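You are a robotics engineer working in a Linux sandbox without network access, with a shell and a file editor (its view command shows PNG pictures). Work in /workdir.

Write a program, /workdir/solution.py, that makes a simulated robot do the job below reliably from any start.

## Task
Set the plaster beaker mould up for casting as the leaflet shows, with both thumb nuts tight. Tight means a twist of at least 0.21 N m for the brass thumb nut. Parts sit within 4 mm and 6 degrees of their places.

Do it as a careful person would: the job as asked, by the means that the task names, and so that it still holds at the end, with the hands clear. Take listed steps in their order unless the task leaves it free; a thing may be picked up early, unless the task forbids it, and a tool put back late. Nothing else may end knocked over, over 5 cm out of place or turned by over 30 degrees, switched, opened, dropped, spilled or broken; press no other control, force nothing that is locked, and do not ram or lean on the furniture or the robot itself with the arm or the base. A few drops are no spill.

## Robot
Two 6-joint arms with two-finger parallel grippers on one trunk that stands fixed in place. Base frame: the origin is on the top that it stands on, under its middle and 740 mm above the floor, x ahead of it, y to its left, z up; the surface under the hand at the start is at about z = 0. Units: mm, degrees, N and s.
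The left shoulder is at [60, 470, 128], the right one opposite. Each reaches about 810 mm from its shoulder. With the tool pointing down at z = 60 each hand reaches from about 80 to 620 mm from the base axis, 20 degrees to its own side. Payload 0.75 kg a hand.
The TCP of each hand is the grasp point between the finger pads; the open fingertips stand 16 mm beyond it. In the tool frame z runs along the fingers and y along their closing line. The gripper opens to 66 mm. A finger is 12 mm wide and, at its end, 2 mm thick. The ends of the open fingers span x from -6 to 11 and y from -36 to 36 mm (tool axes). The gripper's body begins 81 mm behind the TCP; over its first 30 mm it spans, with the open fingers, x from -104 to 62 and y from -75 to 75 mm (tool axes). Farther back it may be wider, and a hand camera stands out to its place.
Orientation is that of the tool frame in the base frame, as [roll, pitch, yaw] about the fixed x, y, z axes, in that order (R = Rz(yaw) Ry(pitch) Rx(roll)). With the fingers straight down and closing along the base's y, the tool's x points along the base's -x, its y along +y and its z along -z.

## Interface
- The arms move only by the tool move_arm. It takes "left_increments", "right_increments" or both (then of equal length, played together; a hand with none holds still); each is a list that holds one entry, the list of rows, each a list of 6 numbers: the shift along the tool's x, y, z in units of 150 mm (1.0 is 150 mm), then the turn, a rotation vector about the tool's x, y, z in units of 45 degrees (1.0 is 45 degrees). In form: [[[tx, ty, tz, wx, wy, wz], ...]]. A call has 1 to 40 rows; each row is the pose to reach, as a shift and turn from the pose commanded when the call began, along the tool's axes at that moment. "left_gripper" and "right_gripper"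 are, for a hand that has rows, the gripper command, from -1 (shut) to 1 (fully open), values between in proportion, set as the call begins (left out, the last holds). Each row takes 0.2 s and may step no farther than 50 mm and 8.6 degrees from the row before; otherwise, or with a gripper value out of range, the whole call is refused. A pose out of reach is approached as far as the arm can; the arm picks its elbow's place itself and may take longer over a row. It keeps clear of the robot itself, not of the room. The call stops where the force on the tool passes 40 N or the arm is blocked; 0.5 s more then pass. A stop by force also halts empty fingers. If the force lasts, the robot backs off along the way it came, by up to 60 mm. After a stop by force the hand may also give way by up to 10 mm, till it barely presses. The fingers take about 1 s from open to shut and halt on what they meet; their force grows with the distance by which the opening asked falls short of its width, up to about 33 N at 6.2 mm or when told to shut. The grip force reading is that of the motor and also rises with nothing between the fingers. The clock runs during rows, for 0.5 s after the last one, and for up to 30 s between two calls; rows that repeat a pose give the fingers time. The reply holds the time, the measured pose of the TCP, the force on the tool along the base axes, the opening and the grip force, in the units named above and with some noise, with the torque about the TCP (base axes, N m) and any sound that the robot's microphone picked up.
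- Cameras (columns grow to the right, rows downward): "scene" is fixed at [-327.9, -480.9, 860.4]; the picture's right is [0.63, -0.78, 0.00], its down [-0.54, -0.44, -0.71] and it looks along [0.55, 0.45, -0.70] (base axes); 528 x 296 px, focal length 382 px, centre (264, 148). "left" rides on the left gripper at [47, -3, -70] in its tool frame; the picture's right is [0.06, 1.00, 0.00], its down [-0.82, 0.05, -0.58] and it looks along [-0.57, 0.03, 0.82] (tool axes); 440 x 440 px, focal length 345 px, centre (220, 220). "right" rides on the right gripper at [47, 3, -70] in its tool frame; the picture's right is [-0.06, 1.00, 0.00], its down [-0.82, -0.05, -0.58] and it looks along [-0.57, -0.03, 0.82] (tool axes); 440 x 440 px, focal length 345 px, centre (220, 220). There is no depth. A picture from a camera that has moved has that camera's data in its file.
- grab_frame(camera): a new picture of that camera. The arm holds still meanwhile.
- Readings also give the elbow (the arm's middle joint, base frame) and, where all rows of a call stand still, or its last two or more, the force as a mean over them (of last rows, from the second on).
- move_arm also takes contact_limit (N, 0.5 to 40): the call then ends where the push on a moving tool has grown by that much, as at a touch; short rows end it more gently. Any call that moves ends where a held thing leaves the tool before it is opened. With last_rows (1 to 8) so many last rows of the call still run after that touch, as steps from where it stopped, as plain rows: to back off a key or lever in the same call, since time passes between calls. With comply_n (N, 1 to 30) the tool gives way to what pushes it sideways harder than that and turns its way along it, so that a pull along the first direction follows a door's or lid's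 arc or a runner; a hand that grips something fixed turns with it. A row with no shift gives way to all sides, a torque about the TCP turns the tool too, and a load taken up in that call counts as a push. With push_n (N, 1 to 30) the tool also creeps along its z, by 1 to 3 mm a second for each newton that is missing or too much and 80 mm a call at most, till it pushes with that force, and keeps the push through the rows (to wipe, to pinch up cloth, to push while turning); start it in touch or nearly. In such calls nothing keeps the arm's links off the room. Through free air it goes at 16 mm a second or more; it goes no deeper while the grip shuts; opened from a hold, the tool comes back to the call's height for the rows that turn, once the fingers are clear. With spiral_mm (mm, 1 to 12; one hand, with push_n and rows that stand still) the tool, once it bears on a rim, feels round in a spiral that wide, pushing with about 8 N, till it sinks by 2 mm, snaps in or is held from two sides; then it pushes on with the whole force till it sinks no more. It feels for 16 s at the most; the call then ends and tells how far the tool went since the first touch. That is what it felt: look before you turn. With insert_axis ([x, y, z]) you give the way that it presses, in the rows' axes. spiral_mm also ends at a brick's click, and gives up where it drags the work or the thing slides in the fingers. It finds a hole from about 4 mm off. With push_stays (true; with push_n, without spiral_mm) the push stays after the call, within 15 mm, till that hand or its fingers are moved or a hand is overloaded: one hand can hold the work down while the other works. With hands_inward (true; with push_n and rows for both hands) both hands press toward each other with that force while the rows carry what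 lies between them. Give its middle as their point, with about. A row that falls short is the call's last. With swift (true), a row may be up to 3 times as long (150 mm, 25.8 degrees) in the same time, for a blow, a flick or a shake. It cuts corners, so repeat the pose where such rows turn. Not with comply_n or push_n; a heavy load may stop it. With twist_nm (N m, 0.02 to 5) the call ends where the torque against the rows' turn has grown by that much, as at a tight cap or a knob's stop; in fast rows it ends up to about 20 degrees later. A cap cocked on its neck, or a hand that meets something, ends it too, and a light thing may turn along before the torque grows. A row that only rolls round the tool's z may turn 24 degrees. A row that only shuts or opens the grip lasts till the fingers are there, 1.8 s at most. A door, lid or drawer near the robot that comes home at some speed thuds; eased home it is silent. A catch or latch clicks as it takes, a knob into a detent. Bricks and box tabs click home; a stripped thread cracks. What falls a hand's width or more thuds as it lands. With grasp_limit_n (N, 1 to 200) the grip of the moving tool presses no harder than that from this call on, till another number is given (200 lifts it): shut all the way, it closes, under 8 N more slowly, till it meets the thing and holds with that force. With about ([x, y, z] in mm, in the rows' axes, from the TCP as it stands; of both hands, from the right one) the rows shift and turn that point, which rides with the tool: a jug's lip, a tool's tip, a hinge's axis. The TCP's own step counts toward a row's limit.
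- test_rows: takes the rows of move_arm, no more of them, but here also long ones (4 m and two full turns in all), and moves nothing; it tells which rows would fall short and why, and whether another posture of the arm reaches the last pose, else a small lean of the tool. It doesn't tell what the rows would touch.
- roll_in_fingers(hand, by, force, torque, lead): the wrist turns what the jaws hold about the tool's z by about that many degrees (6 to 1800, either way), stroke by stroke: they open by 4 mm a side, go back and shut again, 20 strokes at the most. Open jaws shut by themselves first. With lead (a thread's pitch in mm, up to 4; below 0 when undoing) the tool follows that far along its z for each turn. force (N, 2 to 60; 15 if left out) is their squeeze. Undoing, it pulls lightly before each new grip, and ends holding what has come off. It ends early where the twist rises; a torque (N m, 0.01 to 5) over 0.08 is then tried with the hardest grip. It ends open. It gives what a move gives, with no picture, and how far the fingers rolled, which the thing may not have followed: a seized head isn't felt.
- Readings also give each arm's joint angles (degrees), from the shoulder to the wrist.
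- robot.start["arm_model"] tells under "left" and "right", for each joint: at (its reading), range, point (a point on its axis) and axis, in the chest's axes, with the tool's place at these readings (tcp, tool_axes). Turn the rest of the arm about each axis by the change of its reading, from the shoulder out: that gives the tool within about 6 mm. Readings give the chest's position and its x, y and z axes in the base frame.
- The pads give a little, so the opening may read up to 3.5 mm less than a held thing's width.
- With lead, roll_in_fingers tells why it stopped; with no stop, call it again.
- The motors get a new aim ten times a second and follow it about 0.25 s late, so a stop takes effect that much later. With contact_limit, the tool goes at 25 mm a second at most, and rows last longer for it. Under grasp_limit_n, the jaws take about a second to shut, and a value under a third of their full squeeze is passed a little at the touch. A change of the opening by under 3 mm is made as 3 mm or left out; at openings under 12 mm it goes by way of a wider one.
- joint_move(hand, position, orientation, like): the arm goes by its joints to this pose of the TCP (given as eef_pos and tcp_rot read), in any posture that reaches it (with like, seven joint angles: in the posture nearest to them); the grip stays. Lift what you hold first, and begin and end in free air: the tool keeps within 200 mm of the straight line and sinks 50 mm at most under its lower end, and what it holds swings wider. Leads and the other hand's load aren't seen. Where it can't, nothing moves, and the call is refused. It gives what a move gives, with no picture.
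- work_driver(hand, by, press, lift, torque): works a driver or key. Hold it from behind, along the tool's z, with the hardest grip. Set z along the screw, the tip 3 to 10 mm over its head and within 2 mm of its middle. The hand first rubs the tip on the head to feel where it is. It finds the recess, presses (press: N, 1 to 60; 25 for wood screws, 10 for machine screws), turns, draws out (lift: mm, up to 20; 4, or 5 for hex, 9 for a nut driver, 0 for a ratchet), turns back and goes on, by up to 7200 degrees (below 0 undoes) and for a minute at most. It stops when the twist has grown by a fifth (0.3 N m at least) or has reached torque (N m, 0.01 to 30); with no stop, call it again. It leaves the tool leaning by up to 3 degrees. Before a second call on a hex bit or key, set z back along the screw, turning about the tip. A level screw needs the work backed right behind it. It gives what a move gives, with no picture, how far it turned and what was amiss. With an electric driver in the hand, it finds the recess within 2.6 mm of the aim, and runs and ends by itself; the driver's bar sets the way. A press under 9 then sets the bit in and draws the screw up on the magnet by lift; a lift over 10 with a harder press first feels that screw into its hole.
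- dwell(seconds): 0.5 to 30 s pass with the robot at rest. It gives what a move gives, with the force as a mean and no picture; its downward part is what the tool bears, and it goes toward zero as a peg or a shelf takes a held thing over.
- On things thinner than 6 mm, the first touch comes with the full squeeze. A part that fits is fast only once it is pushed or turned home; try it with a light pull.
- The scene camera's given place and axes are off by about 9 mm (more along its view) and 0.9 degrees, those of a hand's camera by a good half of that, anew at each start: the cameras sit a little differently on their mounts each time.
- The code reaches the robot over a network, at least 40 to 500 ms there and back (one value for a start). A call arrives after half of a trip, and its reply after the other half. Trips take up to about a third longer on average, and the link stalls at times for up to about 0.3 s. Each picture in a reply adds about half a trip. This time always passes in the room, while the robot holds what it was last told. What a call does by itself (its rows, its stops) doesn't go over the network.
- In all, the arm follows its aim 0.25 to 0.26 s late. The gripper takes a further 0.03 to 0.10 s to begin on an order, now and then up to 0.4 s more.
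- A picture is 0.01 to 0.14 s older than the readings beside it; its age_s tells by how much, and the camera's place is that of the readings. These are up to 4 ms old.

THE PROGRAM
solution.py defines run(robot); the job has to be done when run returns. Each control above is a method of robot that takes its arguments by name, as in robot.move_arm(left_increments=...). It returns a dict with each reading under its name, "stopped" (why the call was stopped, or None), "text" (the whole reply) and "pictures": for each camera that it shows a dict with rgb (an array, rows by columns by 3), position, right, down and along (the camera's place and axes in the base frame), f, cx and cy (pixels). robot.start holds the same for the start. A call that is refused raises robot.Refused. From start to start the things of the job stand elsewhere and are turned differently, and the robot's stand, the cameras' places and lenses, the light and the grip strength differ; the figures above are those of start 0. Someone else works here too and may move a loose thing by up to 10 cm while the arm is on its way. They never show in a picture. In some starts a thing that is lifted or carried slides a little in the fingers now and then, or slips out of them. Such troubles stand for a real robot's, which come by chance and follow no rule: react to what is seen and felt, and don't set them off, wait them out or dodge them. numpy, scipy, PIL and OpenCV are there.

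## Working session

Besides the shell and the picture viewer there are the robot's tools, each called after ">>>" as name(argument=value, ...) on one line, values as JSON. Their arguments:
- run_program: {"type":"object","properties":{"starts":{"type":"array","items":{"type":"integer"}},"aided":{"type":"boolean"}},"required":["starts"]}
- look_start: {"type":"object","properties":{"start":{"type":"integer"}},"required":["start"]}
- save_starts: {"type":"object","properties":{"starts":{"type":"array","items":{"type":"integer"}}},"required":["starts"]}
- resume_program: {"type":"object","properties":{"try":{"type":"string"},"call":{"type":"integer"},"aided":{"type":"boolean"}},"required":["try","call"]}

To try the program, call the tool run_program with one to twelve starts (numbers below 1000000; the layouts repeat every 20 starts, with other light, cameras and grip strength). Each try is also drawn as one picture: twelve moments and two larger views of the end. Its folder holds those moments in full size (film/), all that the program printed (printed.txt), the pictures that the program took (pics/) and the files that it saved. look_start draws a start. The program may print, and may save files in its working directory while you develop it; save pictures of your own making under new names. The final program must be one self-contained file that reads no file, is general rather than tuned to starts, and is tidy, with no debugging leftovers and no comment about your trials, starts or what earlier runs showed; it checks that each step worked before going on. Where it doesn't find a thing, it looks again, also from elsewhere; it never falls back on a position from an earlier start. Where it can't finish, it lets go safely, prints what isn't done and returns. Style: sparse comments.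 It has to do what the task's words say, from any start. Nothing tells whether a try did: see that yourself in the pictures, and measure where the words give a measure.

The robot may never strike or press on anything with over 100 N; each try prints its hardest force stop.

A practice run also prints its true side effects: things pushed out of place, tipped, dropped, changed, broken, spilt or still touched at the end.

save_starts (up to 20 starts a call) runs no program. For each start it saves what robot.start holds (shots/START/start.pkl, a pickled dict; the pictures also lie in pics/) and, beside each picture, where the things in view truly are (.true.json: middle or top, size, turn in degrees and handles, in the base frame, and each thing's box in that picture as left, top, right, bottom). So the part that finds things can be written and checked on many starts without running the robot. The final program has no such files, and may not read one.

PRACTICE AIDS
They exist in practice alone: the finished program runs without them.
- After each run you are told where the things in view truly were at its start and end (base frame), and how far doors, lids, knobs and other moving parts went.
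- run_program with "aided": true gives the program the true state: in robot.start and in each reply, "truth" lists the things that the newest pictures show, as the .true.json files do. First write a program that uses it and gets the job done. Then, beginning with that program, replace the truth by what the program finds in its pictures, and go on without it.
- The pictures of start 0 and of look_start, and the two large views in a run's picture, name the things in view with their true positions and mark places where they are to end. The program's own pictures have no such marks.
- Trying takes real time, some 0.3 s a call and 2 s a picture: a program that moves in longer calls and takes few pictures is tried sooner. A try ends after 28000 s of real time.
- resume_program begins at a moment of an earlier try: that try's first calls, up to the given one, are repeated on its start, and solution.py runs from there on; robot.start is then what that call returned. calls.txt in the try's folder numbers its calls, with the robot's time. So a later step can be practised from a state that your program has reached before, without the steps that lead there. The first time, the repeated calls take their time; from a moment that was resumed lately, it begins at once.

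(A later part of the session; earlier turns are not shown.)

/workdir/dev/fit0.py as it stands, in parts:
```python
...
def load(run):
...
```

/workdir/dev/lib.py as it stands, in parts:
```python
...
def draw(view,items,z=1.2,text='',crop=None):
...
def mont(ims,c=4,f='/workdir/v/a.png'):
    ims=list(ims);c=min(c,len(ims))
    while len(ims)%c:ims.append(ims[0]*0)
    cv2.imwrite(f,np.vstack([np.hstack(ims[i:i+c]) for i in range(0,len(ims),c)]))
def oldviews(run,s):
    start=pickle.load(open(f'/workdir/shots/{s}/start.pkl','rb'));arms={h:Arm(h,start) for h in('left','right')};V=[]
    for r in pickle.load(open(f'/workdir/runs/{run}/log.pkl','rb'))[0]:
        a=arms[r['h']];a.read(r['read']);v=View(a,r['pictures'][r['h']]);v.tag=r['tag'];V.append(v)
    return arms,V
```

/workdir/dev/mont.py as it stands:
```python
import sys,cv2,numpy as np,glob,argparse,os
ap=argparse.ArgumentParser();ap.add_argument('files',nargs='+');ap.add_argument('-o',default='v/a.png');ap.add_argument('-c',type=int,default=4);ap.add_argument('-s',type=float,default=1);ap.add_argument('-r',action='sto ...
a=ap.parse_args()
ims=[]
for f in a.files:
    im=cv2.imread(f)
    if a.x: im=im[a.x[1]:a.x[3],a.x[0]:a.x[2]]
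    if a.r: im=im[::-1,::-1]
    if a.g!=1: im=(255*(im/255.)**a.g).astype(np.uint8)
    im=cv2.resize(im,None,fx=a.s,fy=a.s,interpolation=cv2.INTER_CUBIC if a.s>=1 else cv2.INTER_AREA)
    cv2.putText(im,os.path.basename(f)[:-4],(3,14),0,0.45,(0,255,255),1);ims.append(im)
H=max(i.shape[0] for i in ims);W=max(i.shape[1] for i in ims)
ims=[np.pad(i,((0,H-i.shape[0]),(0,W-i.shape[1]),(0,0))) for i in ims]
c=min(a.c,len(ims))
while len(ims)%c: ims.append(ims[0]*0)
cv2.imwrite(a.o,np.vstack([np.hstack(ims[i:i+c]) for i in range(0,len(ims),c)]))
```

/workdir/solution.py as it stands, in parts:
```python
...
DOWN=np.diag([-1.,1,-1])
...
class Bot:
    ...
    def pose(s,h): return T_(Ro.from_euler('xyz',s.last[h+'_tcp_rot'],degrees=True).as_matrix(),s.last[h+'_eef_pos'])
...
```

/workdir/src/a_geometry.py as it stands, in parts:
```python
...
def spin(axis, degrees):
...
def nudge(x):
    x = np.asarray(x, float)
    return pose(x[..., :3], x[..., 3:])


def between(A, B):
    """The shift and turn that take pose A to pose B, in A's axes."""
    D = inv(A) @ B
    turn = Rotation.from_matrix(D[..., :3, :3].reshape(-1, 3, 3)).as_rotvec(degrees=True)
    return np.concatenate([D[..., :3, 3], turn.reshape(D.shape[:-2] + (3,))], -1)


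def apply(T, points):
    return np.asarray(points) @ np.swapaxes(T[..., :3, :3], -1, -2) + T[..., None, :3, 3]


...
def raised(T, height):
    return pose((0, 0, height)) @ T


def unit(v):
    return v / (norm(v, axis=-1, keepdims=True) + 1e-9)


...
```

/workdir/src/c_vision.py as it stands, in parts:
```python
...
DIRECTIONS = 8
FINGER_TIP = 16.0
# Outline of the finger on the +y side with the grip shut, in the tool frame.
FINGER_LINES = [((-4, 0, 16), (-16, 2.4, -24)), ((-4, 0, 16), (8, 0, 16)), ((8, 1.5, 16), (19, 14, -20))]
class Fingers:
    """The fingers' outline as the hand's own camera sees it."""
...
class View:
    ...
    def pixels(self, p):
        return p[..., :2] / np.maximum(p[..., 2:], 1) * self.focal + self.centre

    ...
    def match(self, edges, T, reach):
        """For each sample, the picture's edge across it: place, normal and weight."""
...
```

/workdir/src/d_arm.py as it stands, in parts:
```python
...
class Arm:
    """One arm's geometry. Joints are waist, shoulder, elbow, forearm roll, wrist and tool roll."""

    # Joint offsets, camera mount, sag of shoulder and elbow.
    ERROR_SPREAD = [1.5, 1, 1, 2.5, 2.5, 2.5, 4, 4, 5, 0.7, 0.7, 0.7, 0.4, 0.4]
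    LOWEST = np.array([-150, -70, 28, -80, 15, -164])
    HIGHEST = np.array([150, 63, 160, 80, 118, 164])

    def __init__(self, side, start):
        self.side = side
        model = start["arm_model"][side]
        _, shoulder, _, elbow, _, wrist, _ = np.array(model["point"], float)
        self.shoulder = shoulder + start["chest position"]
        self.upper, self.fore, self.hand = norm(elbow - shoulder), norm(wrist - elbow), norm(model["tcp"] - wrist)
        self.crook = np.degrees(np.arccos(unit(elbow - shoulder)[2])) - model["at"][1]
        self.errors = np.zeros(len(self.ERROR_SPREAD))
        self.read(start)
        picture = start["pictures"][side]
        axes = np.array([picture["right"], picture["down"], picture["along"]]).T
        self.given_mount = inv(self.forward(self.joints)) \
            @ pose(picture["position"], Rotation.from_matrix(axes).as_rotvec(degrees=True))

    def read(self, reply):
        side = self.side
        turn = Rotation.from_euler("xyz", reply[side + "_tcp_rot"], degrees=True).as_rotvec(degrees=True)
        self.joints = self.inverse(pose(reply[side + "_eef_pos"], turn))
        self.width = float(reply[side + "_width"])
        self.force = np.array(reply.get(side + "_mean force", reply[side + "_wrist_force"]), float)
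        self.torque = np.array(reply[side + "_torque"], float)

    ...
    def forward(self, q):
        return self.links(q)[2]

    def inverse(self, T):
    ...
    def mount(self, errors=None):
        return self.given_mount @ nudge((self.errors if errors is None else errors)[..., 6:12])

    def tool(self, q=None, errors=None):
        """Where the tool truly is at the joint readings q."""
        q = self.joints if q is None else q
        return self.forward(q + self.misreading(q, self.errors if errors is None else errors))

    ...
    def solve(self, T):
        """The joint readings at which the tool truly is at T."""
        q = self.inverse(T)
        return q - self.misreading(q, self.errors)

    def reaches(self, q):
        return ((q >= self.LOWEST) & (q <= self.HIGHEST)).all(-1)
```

View /workdir/start0/pics/000_scene.png

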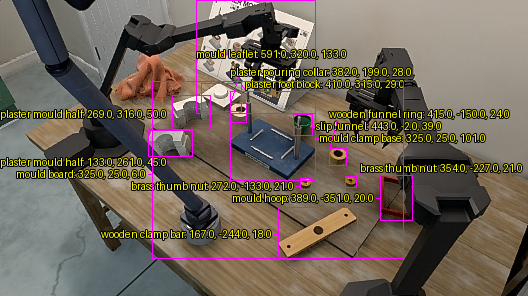

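View /workdir/v/a.png

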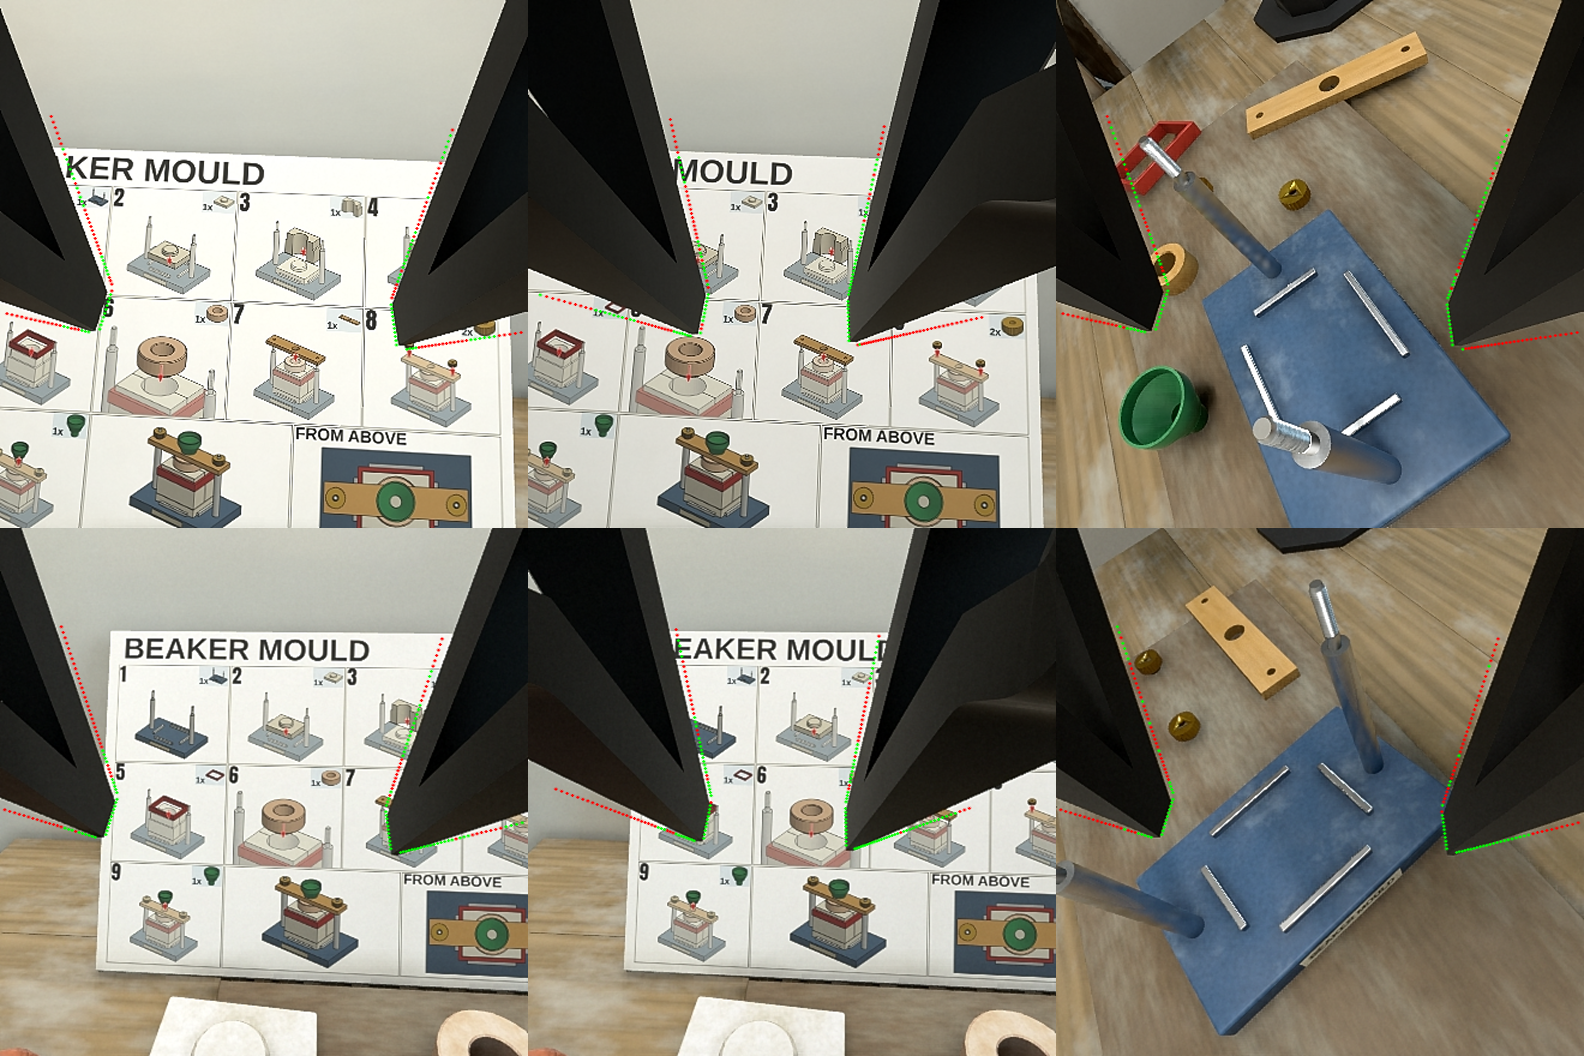

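```bash
cd /workdir && cat > /tmp/a.py <<'EOF'
exec(open('/workdir/dev/lib.py').read())
from scipy.optimize import least_squares
X0=np.eye(4);X0[:3,:3]=Rotation.from_euler('ZYX',[86.55,0,-35.1],degrees=True).as_matrix();X0[:3,3]=[48.1,-3.66,-70.9]
E=pickle.load(open('/tmp/err6.pkl','rb'))
D=[]
for (run,s),e in zip([('006_start0',0),('006_start3',3)],E):
    arms,V=oldviews(run,s);a=arms['left'];print('given',between(X0,a.given_mount));a.given_mount=X0;a.errors=e.copy();print(e)
    vs=[v for v in V if v.tag=='fing' and v.arm is a];print([v.width for v in vs])
    D.append((a,[v for v in vs if v.width>10]+[v for v in V if v.tag=='base'][:3]))
def lines(p): return [((p[0],p[1],p[2]),(p[3],p[4],-24)),((p[0],p[1],p[2]),(p[5],p[1],p[6])),((p[5],p[7],p[6]),(p[8],p[9],-10))]
p0=np.r_[-4,0,16,-16,2.4,8,16,1.5,16,11,np.zeros(12)];sp=np.r_[1,.5,.5,2,1,1,.5,1,2,2,[.7,.7,.7,.15,.15,.15]*2];p=p0.copy()
def pts(p,w):
    o=[]
    for (a,b),n in zip(lines(p),(30,12,24)):
        a,b=np.array(a),np.array(b);t=np.linspace(.1,.9,n)[:,None];o.append(np.hstack([a+t*(b-a),np.tile(unit(b-a),(n,1))]))
    o=np.vstack(o)+(0,w/2,0,0,0,0);return np.vstack([o,o*(1,-1,1,1,-1,1)])
def W(v): return {66:66,50:49.5,33:33,17:16.5}.get(int(v.width),v.width)
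for reach in (7,5,3,2,2):
    M=[[v.match(pts(p,W(v)),inv(a.mount()@nudge(p[10+6*i:16+6*i])),reach) for v in vs] for i,(a,vs) in enumerate(D)]
    def res(p):
        r=[]
        for i,(a,vs) in enumerate(D):
            T=inv(a.mount()@nudge(p[10+6*i:16+6*i]))
            for v,m in zip(vs,M[i]): r.append(((v.pixels(apply(T,pts(p,W(v))[:,:3]))-m[0])*m[1]).sum(1)*m[2]*.3)
        return np.r_[np.concatenate(r),(p-p0)/sp*.5]
    p=least_squares(res,p,loss='soft_l1',f_scale=.5).x;print(p,np.sqrt((res(p)[:-22]**2).mean())/.3)
FINGER_LINES=lines(p)
mont([draw(v,[(Fingers(W(v)),inv(a.mount()@nudge(p[10+6*i:16+6*i])))]) for i,(a,vs) in enumerate(D) for v in (vs[0],vs[2],vs[-1])],3)
EOF
python3 /tmp/a.py
```

```text
given [ 0.27 -0.3  -0.15 -0.03  0.02  0.01]
[-1.28  0.44 -0.14  1.89 -1.84 -0.87 -3.15  0.31  3.02  0.24  0.2   0.15  0.04 -0.21]
[66.0, 50.0, 33.0, 17.0, 0.0]
given [-0.35  0.4  -0.23  0.13  0.09 -0.06]
[ 0.84  0.7  -0.43 -0.31  2.61  1.   -2.97 -4.59 -0.86  0.1   0.05  0.22 -0.26  0.55]
[66.0, 50.0, 33.0, 17.0, 0.0]
[ -2.28   0.26  15.83 -16.33   3.79   7.21  16.02   3.26  14.27  11.04   0.37  -0.24   0.12   0.07  -0.38   0.19  -0.14   0.18  -0.16  -0.06   0.04  -0.43] 1.7600400678330828
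[ -2.26   0.22  15.96 -16.59   4.11   7.61  15.9    2.3   13.28  12.64   0.03  -0.62   0.51  -0.01  -0.21   0.38  -0.29   0.37  -0.3    0.01   0.1   -0.49] 0.5239887159745215
[ -2.26   0.21  15.97 -16.71   4.18   7.72  15.89   2.12  13.1   12.93  -0.02  -0.71   0.55  -0.05  -0.18   0.4   -0.31   0.45  -0.3    0.05   0.11  -0.48] 0.39964879157928396
[ -2.28   0.21  15.96 -16.72   4.17   7.76  15.88   1.99  12.96  13.17  -0.04  -0.69   0.55  -0.05  -0.17   0.39  -0.32   0.46  -0.3    0.04   0.12  -0.48] 0.33560760849279775
[ -2.28   0.22  15.96 -16.72   4.17   7.76  15.88   1.98  12.96  13.17  -0.05  -0.69   0.55  -0.05  -0.17   0.38  -0.31   0.46  -0.3    0.05   0.11  -0.48] 0.3378307579295086
```

View /workdir/v/a.png

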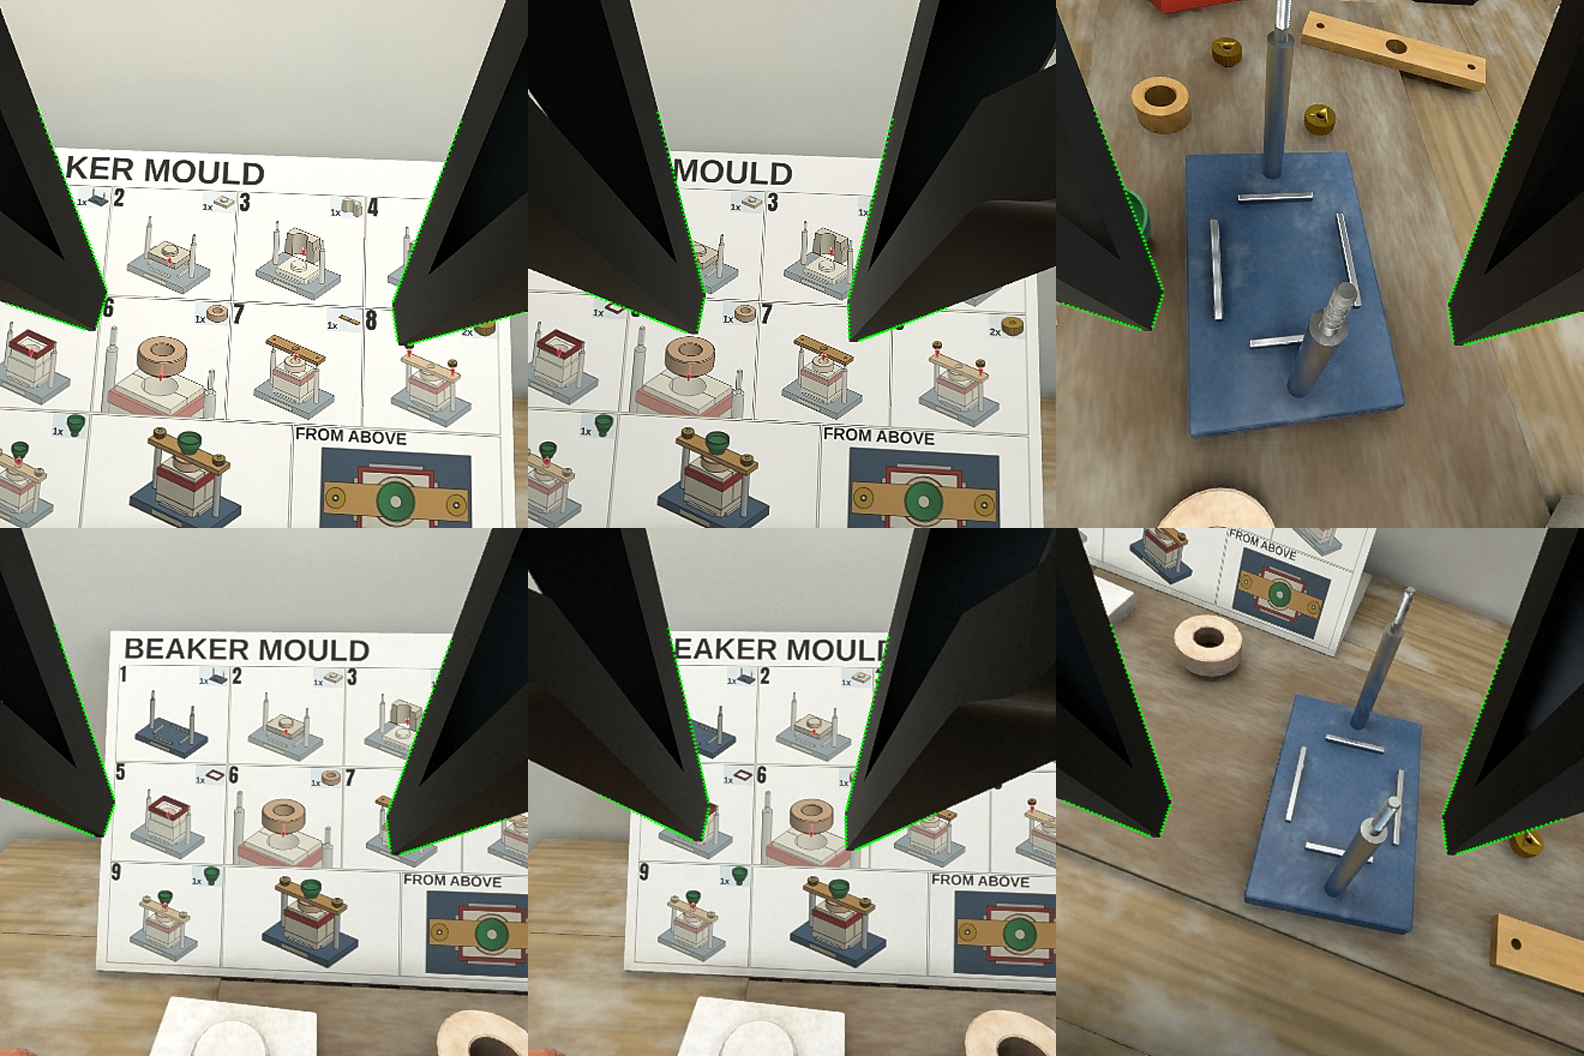

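```bash
cd /workdir && df -h . | tail -1; sed -i 's/^FINGER_LINES = .*/FINGER_LINES = [((-2.3, 0.2, 16), (-16.7, 4.2, -24)), ((-2.3, 0.2, 16), (7.8, 0.2, 16)), ((7.8, 2, 16), (13, 13.2, -10))]/' src/c_vision.py; ls runs/003_start0/pics/*.png runs/004_start0/pics/*.png | tr '\n' ' '; python3 dev/mont.py runs/004_start0/pics/*left.png -r -s 0.5 -c 7
```

```text
/dev/vda        252G  1.8G   80G   3% /
runs/003_start0/pics/000_left.png runs/003_start0/pics/000_right.png runs/003_start0/pics/000_scene.png runs/003_start0/pics/002_left.png runs/003_start0/pics/004_left.png runs/003_start0/pics/007_left.png runs/003_start0/pics/009_left.png runs/003_start0/pics/011_left.png runs/003_start0/pics/014_left.png runs/003_start0/pics/016_left.png runs/003_start0/pics/018_left.png runs/003_start0/pics/021_left.png runs/003_start0/pics/023_left.png runs/003_start0/pics/025_left.png runs/003_start0/pics/028_left.png runs/003_start0/pics/030_left.png runs/004_start0/pics/000_left.png runs/004_start0/pics/000_right.png runs/004_start0/pics/000_scene.png runs/004_start0/pics/006_left.png runs/004_start0/pics/008_left.png runs/004_start0/pics/011_left.png runs/004_start0/pics/013_left.png runs/004_start0/pics/018_left.png runs/004_start0/pics/020_left.png runs/004_start0/pics/023_left.png runs/004_start0/pics/025_left.png runs/004_start0/pics/028_left.png runs/004_start0/pics/030_left.png runs/004_start0/pics/033_left.png runs/004_start0/pics/035_left.png runs/004_start0/pics/040_left.png runs/004_start0/pics/042_left.png runs/004_start0/pics/045_left.png runs/004_start0/pics/048_left.png runs/004_start0/pics/050_left.png runs/004_start0/pics/055_left.png runs/004_start0/pics/058_left.png runs/004_start0/pics/061_left.png runs/004_start0/pics/066_left.png runs/004_start0/pics/068_left.png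 runs/004_start0/pics/071_left.png runs/004_start0/pics/073_left.png runs/004_start0/pics/076_left.png runs/004_start0/pics/078_left.png runs/004_start0/pics/086_right.png runs/004_start0/pics/091_right.png runs/004_start0/pics/093_right.png runs/004_start0/pics/096_right.png runs/004_start0/pics/098_right.png runs/004_start0/pics/103_right.png runs/004_start0/pics/105_right.png runs/004_start0/pics/108_right.png runs/004_start0/pics/110_right.png runs/004_start0/pics/112_right.png runs/004_start0/pics/117_right.png runs/004_start0/pics/119_right.png runs/004_start0/pics/122_right.png runs/004_start0/pics/124_right.png runs/004_start0/pics/126_right.png runs/004_start0/pics/131_right.png runs/004_start0/pics/133_right.png runs/004_start0/pics/138_right.png runs/004_start0/pics/140_right.png 
```

View /workdir/v/a.png

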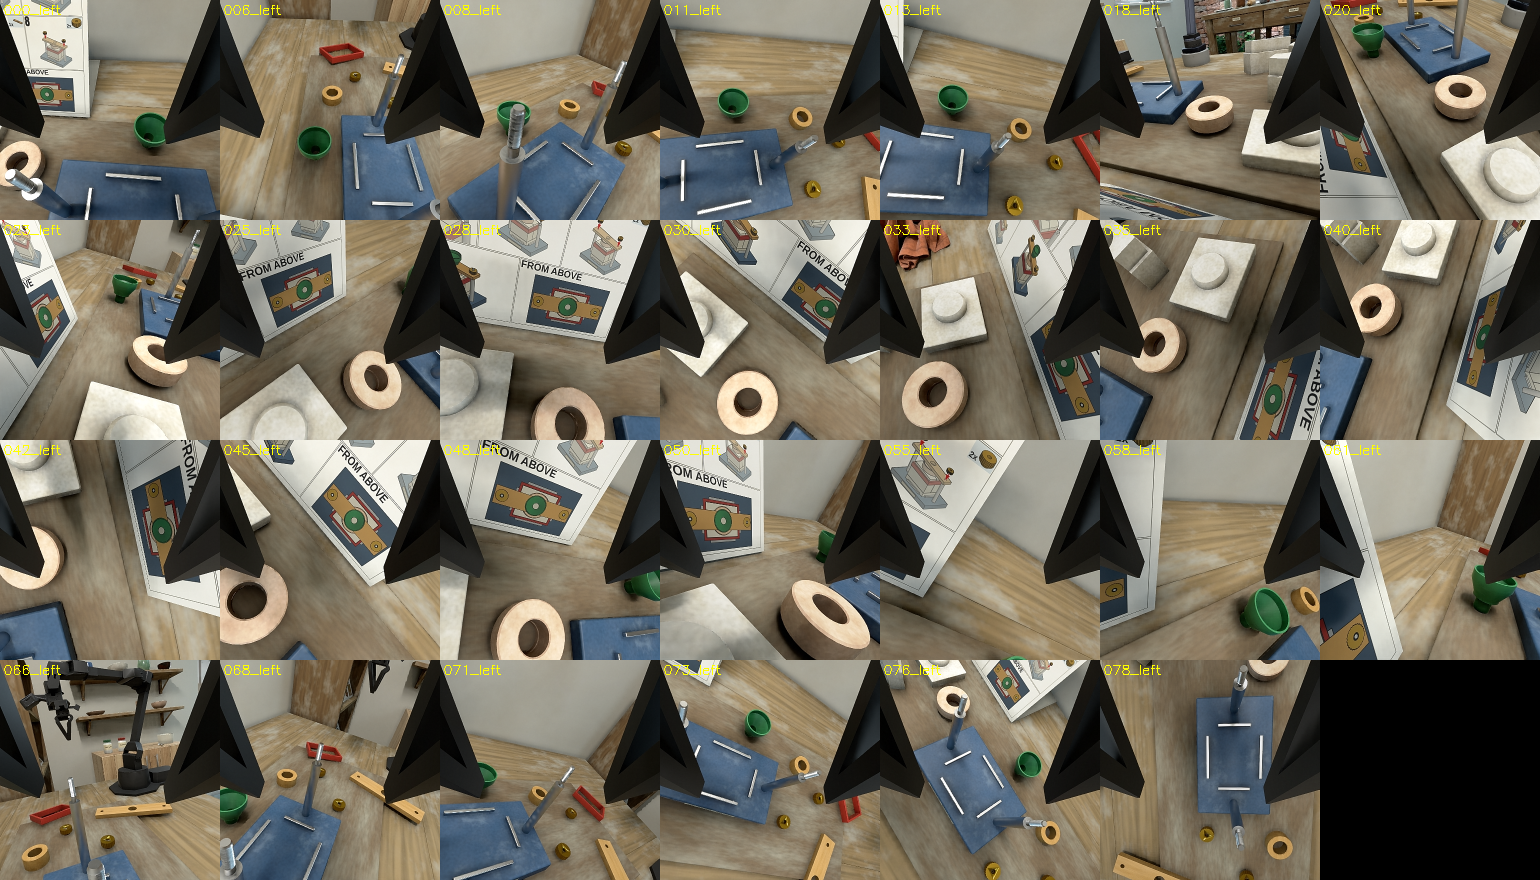

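```bash
cd /workdir && cat > src/e_hand.py <<'EOF'
class Stopped(Trouble):
    """A move ended before its end."""


def blend(A, B, shares):
    return A @ nudge(np.asarray(shares)[:, None] * between(A, B))


def eased(steps):
    t = np.arange(1, steps + 1) / steps
    return t * t * (3 - 2 * t) * 0.8 + 0.2 * t


class Hand(Arm):
    """Moves one arm. A joint sticks until its command leads it by a certain angle, which is learnt for each way."""

    def __init__(self, robot, side):
        super().__init__(side, robot.start)
        self.robot, self.other = robot, None
        self.aim = None
        stick = np.array([0.13, 1.05, 0.15, 0.13, 0.13, 0.13])
        self.lead = np.array([-stick, stick]) - (0, 0.5, 0, 0, 0, 0)
        self.way = np.zeros(6)

    def call(self, control, **arguments):
        reply = getattr(self.robot, control)(**arguments)
        self.read(reply)
        self.other.read(reply)
        return reply

    def take_aim(self):
        """Makes the commanded pose known, in free air."""
        T = self.forward(self.joints + self.lead.mean(0))
        self.call("joint_move", hand=self.side, position=T[:3, 3].tolist(), like=self.angles,
                  orientation=Rotation.from_matrix(T[:3, :3]).as_euler("xyz", degrees=True).tolist())
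        self.aim = T

    def play(self, aims, opening=None, **options):
        if opening is not None:
            options[self.side + "_gripper"] = float(np.clip(opening / WIDEST * 2 - 1, -1, 1))
        rows = []
        for A, B in zip([self.aim, *aims], aims):
            change = between(A, B)
            steps = int(max(norm(change[:3]) / 48, norm(change[3:]) / 8.3)) + 1
            rows += list(blend(A, B, np.arange(1, steps + 1) / steps))
        for chunk in np.array_split(np.array(rows), (len(rows) + 20) // 21):
            options[self.side + "_increments"] = [(between(self.aim, chunk) / np.repeat([150, 45], 3)).tolist()]
            reply = self.call("move_arm", **options)
            self.aim = chunk[-1]
            if reply["stopped"] or "out of reach" in reply["text"]:
                self.aim, self.other.aim = self.forward(self.joints), None
                raise Stopped(reply["stopped"] or "out of reach")

    def follow(self, path, **options):
        """Goes through a list of joint readings."""
        if self.aim is None:
            self.take_aim()
        path = np.vstack([self.joints, path])
        moving = np.ptp(path, axis=0) > 0.02
        ways = np.sign(np.diff(path, axis=0)) * moving
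        ways = np.vstack([ways[0], ways])
        commands = path + self.lead.mean(0) + ways * (self.lead[1] - self.lead[0]) / 2
        slack = ways[0, 1] not in (0, self.way[1])
        self.play(self.forward(commands[0 if slack else 1:]), **options)
        self.way = ways[-1]
        trend = path[-1] - path[max(0, len(path) - 4)]
        surprise = np.clip(path[-1] - self.joints, -1, 1) * (abs(trend) > 0.02)
        self.lead += surprise * np.where(self.way == np.array(SIDES)[:, None], 0.6, 0.35)
        self.lead[1] = np.maximum(*self.lead)

    def swing(self, q, pace=40, **options):
        """Goes straight by the joints."""
        T = self.forward(np.linspace(self.joints, q, 9))
        change = between(T[:-1], T[1:])
        length = np.maximum(norm(change[:, :3], axis=1), 5 * norm(change[:, 3:], axis=1)).sum()
        self.follow(self.joints + eased(int(1.3 * length / pace) + 2)[:, None] * (q - self.joints), **options)

    def slide(self, T, pace=15, **options):
        """Goes along a straight line to the true pose T."""
        change = between(self.tool(), T)
        steps = int(1.3 * max(norm(change[:3]), 2 * norm(change[3:])) / pace) + 1
        self.follow(self.solve(blend(self.tool(), T, eased(steps))), **options)

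    def trim(self, T, tip, within=0.4):
        """Brings the tool's point tip over its place at the pose T; the wrist alone does the last bit."""
        for _ in range(6):
            miss = between(self.tool() @ pose(tip), T @ pose(tip))
            if norm(miss[:2]) < within and abs(miss[2]) < 2 and abs(miss[5]) < 0.2:
                return
            if norm(miss[:2]) > 2 or abs(miss[2]) > 2:
                self.slide(T)
                continue
            slope = between(self.tool() @ pose(tip), self.tool(self.joints + np.eye(6)[3:]) @ pose(tip))
            self.follow(self.joints + np.r_[0, 0, 0, np.linalg.solve(slope[:, [0, 1, 5]].T, miss[[0, 1, 5]])])

    def look(self):
        return View(self, self.robot.grab_frame(camera=self.side)["pictures"][self.side])


EOF
python3 - <<'EOF'
import re
s=open('/workdir/src/d_arm.py').read()
s=s.replace('''        self.width = float(reply[side + "_width"])
''','''        self.angles = [float(a) for a in reply[side + "_joint angles"]]
        self.width = float(reply[side + "_width"])
''').replace("-70, 28,","-70, 26,")
open('/workdir/src/d_arm.py','w').write(s)
s=open('/workdir/src/c_vision.py').read()
s=s.replace("FINGER_TIP = 16.0\n","FINGER_TIP, WIDEST = 16.0, 66.0\n")
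open('/workdir/src/c_vision.py','w').write(s)
EOF
cat > dev/rec.py <<'EOF'


import pickle as _pk, time as _tm, traceback as _tb
class _Rec:
    def __init__(s,robot):
        s._r=robot;s.start=robot.start;s.Refused=robot.Refused;s.log=[('start',{},s._slim(robot.start))]
    def _slim(s,r):
        r=dict(r)
        if r.get('pictures'): r['pictures']={k:{a:b for a,b in p.items() if a!='rgb'} for k,p in r['pictures'].items()}
        return r
    def __getattr__(s,name):
        f=getattr(s._r,name)
        def g(**kw):
            try: r=f(**kw)
            except s.Refused as e:
                s.log.append((name,kw,str(e)));raise
            s.log.append((name,kw,s._slim(r)));return r
        return g
    def save(s): _pk.dump(s.log,open('trace.pkl','wb'))
EOF
cat > dev/t_survey.py <<'EOF'

def survey_joints(h):
    s=-1 if h.side=='left' else 1
    out=[]
    for az,r,z,lean in [(0,230,300,-18),(35,230,300,-18),(70,230,300,-18),(68,390,300,-14),(48,390,300,-14),(25,370,300,-16)]:
        T=pose((h.shoulder[0],h.shoulder[1],0))@spin(2,az*s)@pose((r,0,z))@spin(1,-lean)@DOWN
        out.append(h.inverse(T))
    return out
def run(robot):
    robot=_Rec(robot);extra=[]
    try:
        L,R=Hand(robot,'left'),Hand(robot,'right');L.other,R.other=R,L
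        truth=robot.start['truth'];truth=truth['things'] if isinstance(truth,dict) else truth
        def note(h,tag,q=None): extra.append((tag,h.side,len(robot.log),h.joints.copy(),h.inverse(h.aim),q,h.lead.copy(),h.way.copy()))
        for h in (L,R):
            q=survey_joints(h)[0];h.take_aim();note(h,'aim')
            up=q.copy();up[0]=h.joints[0];up[5]=h.joints[5];h.swing(up);h.swing(q)
        for h in (L,R):
            for q in survey_joints(h):
                h.swing(q);note(h,'survey',q);h.look()
            b=[t for r in robot.log if not isinstance(r[2],str) for t in (r[2].get('truth') or []) if 'clamp base' in t['name']][0]
            c=np.array([*b['centre'][:2],60.]);az=np.degrees(np.arctan2(*(c-h.shoulder)[1::-1]))
            for roll,want in ((-135,25),(-50,10),(50,10),(135,25)):
                best=None
                for lean,sw,d in product(range(-10,50,5),range(-30,31,10),(300,330,360)):
                    T=spin(2,az)@spin(1,-lean)@spin(0,sw)@DOWN@spin(2,roll);C=T@h.mount()
                    T[:3,3]=c-C[:3,:3]@unit(np.array([0,-.12,1]))*d-C[:3,3];q=h.inverse(T)
                    if h.reaches(q) and q[2]>35 and T[2,3]>(290 if T[0,3]>400 else 250) and T[0,3]>170:
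                        cost=abs(lean-want)+.4*abs(sw)+(d-300)*.2
                        if best is None or cost<best[0]:best=cost,q
                if best is None: print('none',h.side,roll);continue
                h.swing(best[1]);note(h,'base',best[1]);h.look()
            if TRIM:
                for r in (380,480):
                    T=pose((h.shoulder[0],h.shoulder[1],0))@spin(2,az)@pose((r,0,250))@DOWN
                    h.swing(h.solve(raised(T,25)));h.slide(T,8);e0=between(T,h.tool());n=len(robot.log);h.trim(T,(0,0,10));e1=between(T,h.tool());n=len(robot.log)-n
                    T=raised(h.tool(),-10);h.slide(T,5);print(h.side,e0[:3].round(1),n,e1[:3].round(1),between(T,h.tool())[:3].round(1))
            h.swing(survey_joints(h)[0])
    except Exception: _tb.print_exc()
    finally:
        robot.save();_pk.dump(extra,open('extra.pkl','wb'))
TRIM=True
EOF
cat src/*.py dev/rec.py dev/t_survey.py > solution.py
python3 - <<'EOF'
exec(open('/workdir/solution.py').read())
import pickle
np.set_printoptions(suppress=True,precision=1)
for s in range(20):
    st=pickle.load(open(f'/workdir/shots/{s}/start.pkl','rb'));print(s,st['left_eef_pos'],st['right_eef_pos'],Arm('left',st).joints)
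a=Arm('left',st);print(np.array(survey_joints(a)))
l=pickle.load(open('/workdir/runs/005_start0/log.pkl','rb'))[0][0];print(type(l['truth']),l['truth'][:1])
EOF
```

```text
0 [348.8, 64.9, 232.6] [330.6, -256.7, 235.3] [-54.5  33.   40.6  -0.  107.5 -54.5]
1 [346.7, 75.2, 234.2] [404.2, -294.6, 235.3] [-54.   29.6  46.    0.1 105.2 -53.9]
2 [327.5, 137.7, 282.4] [334.2, -117.2, 233.9] [-51.1  16.3  57.7  -0.  106.8 -51.2]
3 [288.9, 25.7, 233.2] [288.0, -206.5, 302.4] [-62.7  33.7  39.2  -0.  107.9 -62.5]
4 [341.4, 95.1, 234.7] [358.6, -215.5, 235.1] [-53.1  24.1  55.   -0.  101.7 -53.1]
5 [319.8, 153.2, 287.3] [345.3, -80.5, 233.8] [-50.7  12.4  62.4   0.1 105.9 -50.6]
6 [349.5, 59.7, 232.8] [371.9, -301.3, 234.9] [-54.8  34.6  37.6  -0.  108.6 -54.8]
7 [326.2, 138.2, 235.3] [321.9, -148.0, 234.8] [-51.3  13.8  70.6   0.   96.3 -51.2]
8 [337.8, 108.3, 234.0] [328.4, -133.3, 274.6] [-52.5  20.8  60.2  -0.   99.7 -52.5]
9 [321.9, 149.9, 286.8] [326.2, -137.8, 234.7] [-50.7  13.3  61.1   0.1 106.3 -50.7]
10 [326.0, 139.4, 267.1] [326.3, -137.6, 234.6] [-51.2  14.6  63.2   0.  102.9 -51.1]
11 [346.4, 76.5, 232.9] [301.9, -185.7, 271.0] [-54.   29.4  46.6  -0.  105.  -54.1]
12 [328.9, 133.0, 234.7] [311.7, -168.0, 288.3] [-51.4  15.1  68.8  -0.   96.9 -51.4]
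13 [279.9, 78.1, 278.2] [337.9, -247.2, 274.0] [-60.7  22.   49.7   0.  109.2 -60.7]
14 [347.5, 69.0, 232.1] [286.5, -208.9, 307.9] [-54.4  31.4  43.3   0.1 106.2 -54.3]
15 [328.9, 132.3, 234.4] [339.1, -101.2, 234.3] [-51.5  15.3  68.5   0.   97.1 -51.5]
16 [348.7, 65.7, 233.3] [396.2, -469.9, 227.3] [-54.5  32.7  40.9   0.1 107.4 -54.5]
17 [333.5, 120.4, 234.3] [334.2, -117.8, 234.9] [-52.   17.9  64.7   0.2  98.2 -52.1]
18 [329.4, 131.7, 266.5] [315.0, -161.8, 233.8] [-51.5  16.7  60.2   0.  104.  -51.5]
19 [347.2, 72.9, 233.9] [312.2, -167.9, 235.0] [-54.1  30.4  44.8   0.  105.7 -54.1]
[[  0.  -11.8  91.    0.  118.8   0. ]
 [-35.  -11.8  91.   -0.  118.8  -0. ]
 [-70.  -11.8  91.    0.  118.8  -0. ]
 [-68.   19.6  50.4   0.  124.1   0. ]
 [-48.   19.6  50.4   0.  124.1  -0. ]
 [-25.   15.9  56.3  -0.  123.8  -0. ]]
<class 'list'> [{'name': 'mould clamp base', 'centre': [325.0, 25.0, 101.0], 'size': [220.0, 140.0, 178.0], 'yaw': -90.0, 'tilt': 0, 'foot_top_z': [12.0, 190.0]}]
```

```bash
cd /workdir && python3 - <<'EOF'
import pickle
st=pickle.load(open('shots/0/start.pkl','rb'));print(st['arm_model']['left']['range'],st['arm_model']['left']['at'])
s=open('dev/t_survey.py').read()
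s=s.replace("[(0,230,300,-18),(35,230,300,-18),(70,230,300,-18),(68,390,300,-14),(48,390,300,-14),(25,370,300,-16)]","[(0,200,300,-18),(35,200,300,-18),(70,200,300,-18),(70,380,290,-10),(48,380,290,-10),(25,350,290,-14)]")
s=s.replace("h.take_aim();note(h,'aim')","h.aim=h.forward(h.joints)").replace("h.swing(up);h.swing(q)","h.swing(up);h.swing(q);note(h,'pre');h.take_aim();note(h,'aim')")
open('dev/t_survey.py','w').write(s)
EOF
cat src/*.py dev/rec.py dev/t_survey.py > solution.py
```

```text
[[-175.0, 175.0], [-104.0, 70.0], [0.0, 0.0], [2.0, 178.0], [-175.0, 175.0], [-105.0, 126.0], [-175.0, 175.0]] [54.51, 32.87, 0.0, 40.78, 0.05, 107.36, 54.45]
```

>>> run_program(starts=[0,1,2], aided=true)

```text
start 0: the program ran to its end; ended at 131 s after 77 calls; force stops 0; side effects: none; picture: runs/009_start0/film.png
truly, at the start (base frame, mm): mould clamp base middle [325.0, 25.0, 101.0], turned -90.0 degrees; plaster foot block middle [410.0, 315.0, 29.0], turned -90.0 degrees; plaster mould half middle [269.0, 316.0, 50.0], turned -22.0 degrees; plaster mould half middle [133.0, 261.0, 45.0], turned -57.0 degrees; mould hoop middle [389.0, -351.0, 20.0], turned 28.0 degrees; plaster pouring collar middle [382.0, 199.0, 28.0], turned -144.0 degrees; wooden clamp bar middle [167.0, -244.0, 18.0], turned -21.0 degrees; slip funnel middle [443.0, -2.0, 39.0], turned -104.0 degrees; brass thumb nut middle [272.0, -133.0, 21.0], turned -13.0 degrees; brass thumb nut middle [354.0, -227.0, 21.0], turned -152.0 degrees; mould board middle [325.0, 25.0, 6.0], turned -90.0 degrees; wooden funnel ring middle [415.0, -150.0, 24.0], turned -90.0 degrees; mould leaflet middle [591.0, 320.0, 133.0], turned -90.0 degrees
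truly, at the end (base frame, mm): mould clamp base middle [325.0, 25.0, 101.0], turned -90.0 degrees; plaster foot block middle [410.0, 315.0, 29.0], turned -90.0 degrees; plaster mould half middle [269.0, 316.0, 50.0], turned -22.0 degrees; plaster mould half middle [133.0, 261.0, 45.0], turned -57.0 degrees; mould hoop middle [389.0, -351.0, 20.0], turned 28.0 degrees; plaster pouring collar middle [382.0, 199.0, 28.0], turned -144.0 degrees; wooden clamp bar middle [167.0, -244.0, 18.0], turned -21.0 degrees; slip funnel middle [443.0, -2.0, 39.0], turned -104.0 degrees; brass thumb nut middle [272.0, -133.0, 21.0], turned -13.0 degrees; brass thumb nut middle [354.0, -227.0, 21.0], turned -152.0 degrees; orange t-shirt middle [309.0, 571.0, 35.0], its own corners (two of the hem, then the upper outer ends) [[229.0, 576.0, 2.0], [306.0, 595.0, 2.0], [326.0, 471.0, 1.0], [249.0, 643.0, 3.0]], the middle of its top edge [402.0, 519.0, 2.0], 18% lying open; mould leaflet middle [591.0, 320.0, 133.0], turned -90.0 degrees
left [-0.8 -0.8 -1.3] 4 [ 0.1 -0.1 -1. ] [-0.4  0.6 -0.7]
left [-1.9  0.5  3.8] 6 [ 0.8  1.3 -0.4] [-0.8 -0.1  0.7]
right [ 0.4 -0.1 -1.2] 1 [ 0.   0.3 -0.3] [ 1.2  0.1 -0.1]
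right [-1.7  0.1  4. ] 3 [ 0.3  0.  -0.5] [0.6 0.1 0.6]

start 1: the program ran to its end; ended at 131 s after 80 calls; force stops 0; side effects: none; picture: runs/009_start1/film.png
truly, at the start (base frame, mm): mould clamp base middle [281.0, 10.0, 101.0], turned -169.0 degrees; plaster foot block middle [401.0, 339.0, 29.0], turned 103.0 degrees; plaster mould half middle [302.0, 315.0, 50.0], turned -90.0 degrees; plaster mould half middle [119.0, 285.0, 38.0], turned -87.0 degrees; mould hoop middle [336.0, -332.0, 21.0], turned -102.0 degrees; plaster pouring collar middle [425.0, 200.0, 28.0], turned -90.0 degrees; wooden clamp bar middle [214.0, -297.0, 18.0], turned 73.0 degrees; slip funnel middle [467.0, -66.0, 39.0], turned 74.0 degrees; brass thumb nut middle [279.0, -134.0, 21.0], turned 135.0 degrees; brass thumb nut middle [319.0, -236.0, 21.0], turned -103.0 degrees; mould board middle [325.0, 25.0, 6.0], turned -90.0 degrees; wooden funnel ring middle [415.0, -150.0, 24.0], turned -90.0 degrees; mould leaflet middle [590.0, 295.0, 133.0], turned -90.0 degrees
truly, at the end (base frame, mm): mould clamp base middle [281.0, 10.0, 101.0], turned -169.0 degrees; plaster foot block middle [401.0, 339.0, 29.0], turned 103.0 degrees; plaster mould half middle [302.0, 315.0, 50.0], turned -90.0 degrees; plaster mould half middle [119.0, 285.0, 38.0], turned -87.0 degrees; mould hoop middle [336.0, -332.0, 21.0], turned -102.0 degrees; plaster pouring collar middle [425.0, 200.0, 28.0], turned -90.0 degrees; wooden clamp bar middle [214.0, -297.0, 18.0], turned 73.0 degrees; brass thumb nut middle [279.0, -134.0, 21.0], turned 135.0 degrees; brass thumb nut middle [319.0, -236.0, 21.0], turned -103.0 degrees; orange t-shirt middle [309.0,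 571.0, 35.0], its own corners (two of the hem, then the upper outer ends) [[229.0, 576.0, 2.0], [306.0, 595.0, 2.0], [326.0, 471.0, 1.0], [249.0, 643.0, 3.0]], the middle of its top edge [402.0, 519.0, 2.0], 18% lying open; mould leaflet middle [590.0, 295.0, 133.0], turned -90.0 degrees
left [-0.9 -0.5 -0.9] 5 [-0.3 -0.3  0.1] [ 0.1  0.2 -0.1]
left [-1.7 -0.3  3.3] 6 [ 0.3 -0.4  0.4] [-0.6  0.1  1.1]
right [-0.2 -0.3 -2.7] 3 [ 0.3  0.1 -0. ] [ 0.1 -0.3 -1.9]
right [-2.1  0.2  4.4] 3 [ 0.1  0.4 -0.8] [ 0.3 -0.1 -1. ]

start 2: the program ran to its end; ended at 130 s after 80 calls; force stops 0; side effects: none; picture: runs/009_start2/film.png
truly, at the start (base frame, mm): mould clamp base middle [312.0, 119.0, 101.0], turned 90.0 degrees; plaster foot block middle [460.0, 365.0, 29.0], turned -90.0 degrees; plaster mould half middle [365.0, 331.0, 50.0], turned 107.0 degrees; plaster mould half middle [273.0, 333.0, 50.0], turned 101.0 degrees; mould hoop middle [485.0, -268.0, 21.0], turned 154.0 degrees; plaster pouring collar middle [445.0, 201.0, 28.0], turned 176.0 degrees; wooden clamp bar middle [173.0, -194.0, 14.0], turned 127.0 degrees; slip funnel middle [511.0, -21.0, 39.0], turned -100.0 degrees; brass thumb nut middle [352.0, -68.0, 21.0], turned 7.0 degrees; brass thumb nut middle [330.0, -236.0, 21.0], turned -174.0 degrees; wooden funnel ring middle [465.0, -100.0, 24.0], turned -90.0 degrees; mould board middle [375.0, 75.0, 6.0], turned -90.0 degrees; mould leaflet middle [640.0, 345.0, 133.0], turned -90.0 degrees
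truly, at the end (base frame, mm): mould clamp base middle [312.0, 119.0, 101.0], turned 90.0 degrees; plaster foot block middle [460.0, 365.0, 29.0], turned -90.0 degrees; plaster mould half middle [365.0, 331.0, 50.0], turned 107.0 degrees; plaster mould half middle [273.0, 333.0, 50.0], turned 101.0 degrees; mould hoop middle [485.0, -268.0, 21.0], turned 154.0 degrees; plaster pouring collar middle [445.0, 201.0, 28.0], turned 176.0 degrees; wooden clamp bar middle [173.0, -194.0, 14.0], turned 127.0 degrees; brass thumb nut middle [352.0, -68.0, 21.0], turned 7.0 degrees; brass thumb nut middle [330.0, -236.0, 21.0], turned -174.0 degrees; orange t-shirt middle [359.0, 621.0, 35.0], its own corners (two of the hem, then the upper outer ends) [[279.0, 626.0, 2.0], [356.0, 645.0, 2.0], [376.0, 521.0, 1.0], [299.0, 693.0, 3.0]], the middle of its top edge [452.0, 569.0, 2.0], 18% lying open
left [-0.6 -0.2 -0.2] 6 [ 1.2 -0.   0.8] [-0.8  0.6 -1.7]
left [-1.4  0.5  7.7] 6 [ 0.9  0.5 -0.8] [-2.2  0.1 -1. ]
right [ 0.4  0.4 -2.3] 2 [ 0.2 -0.2 -1. ] [-0.2  0.4  0.4]
right [-1.6  0.1  5.4] 3 [-0.  -0.1 -1.3] [-1.  -0.1  0.4]
```

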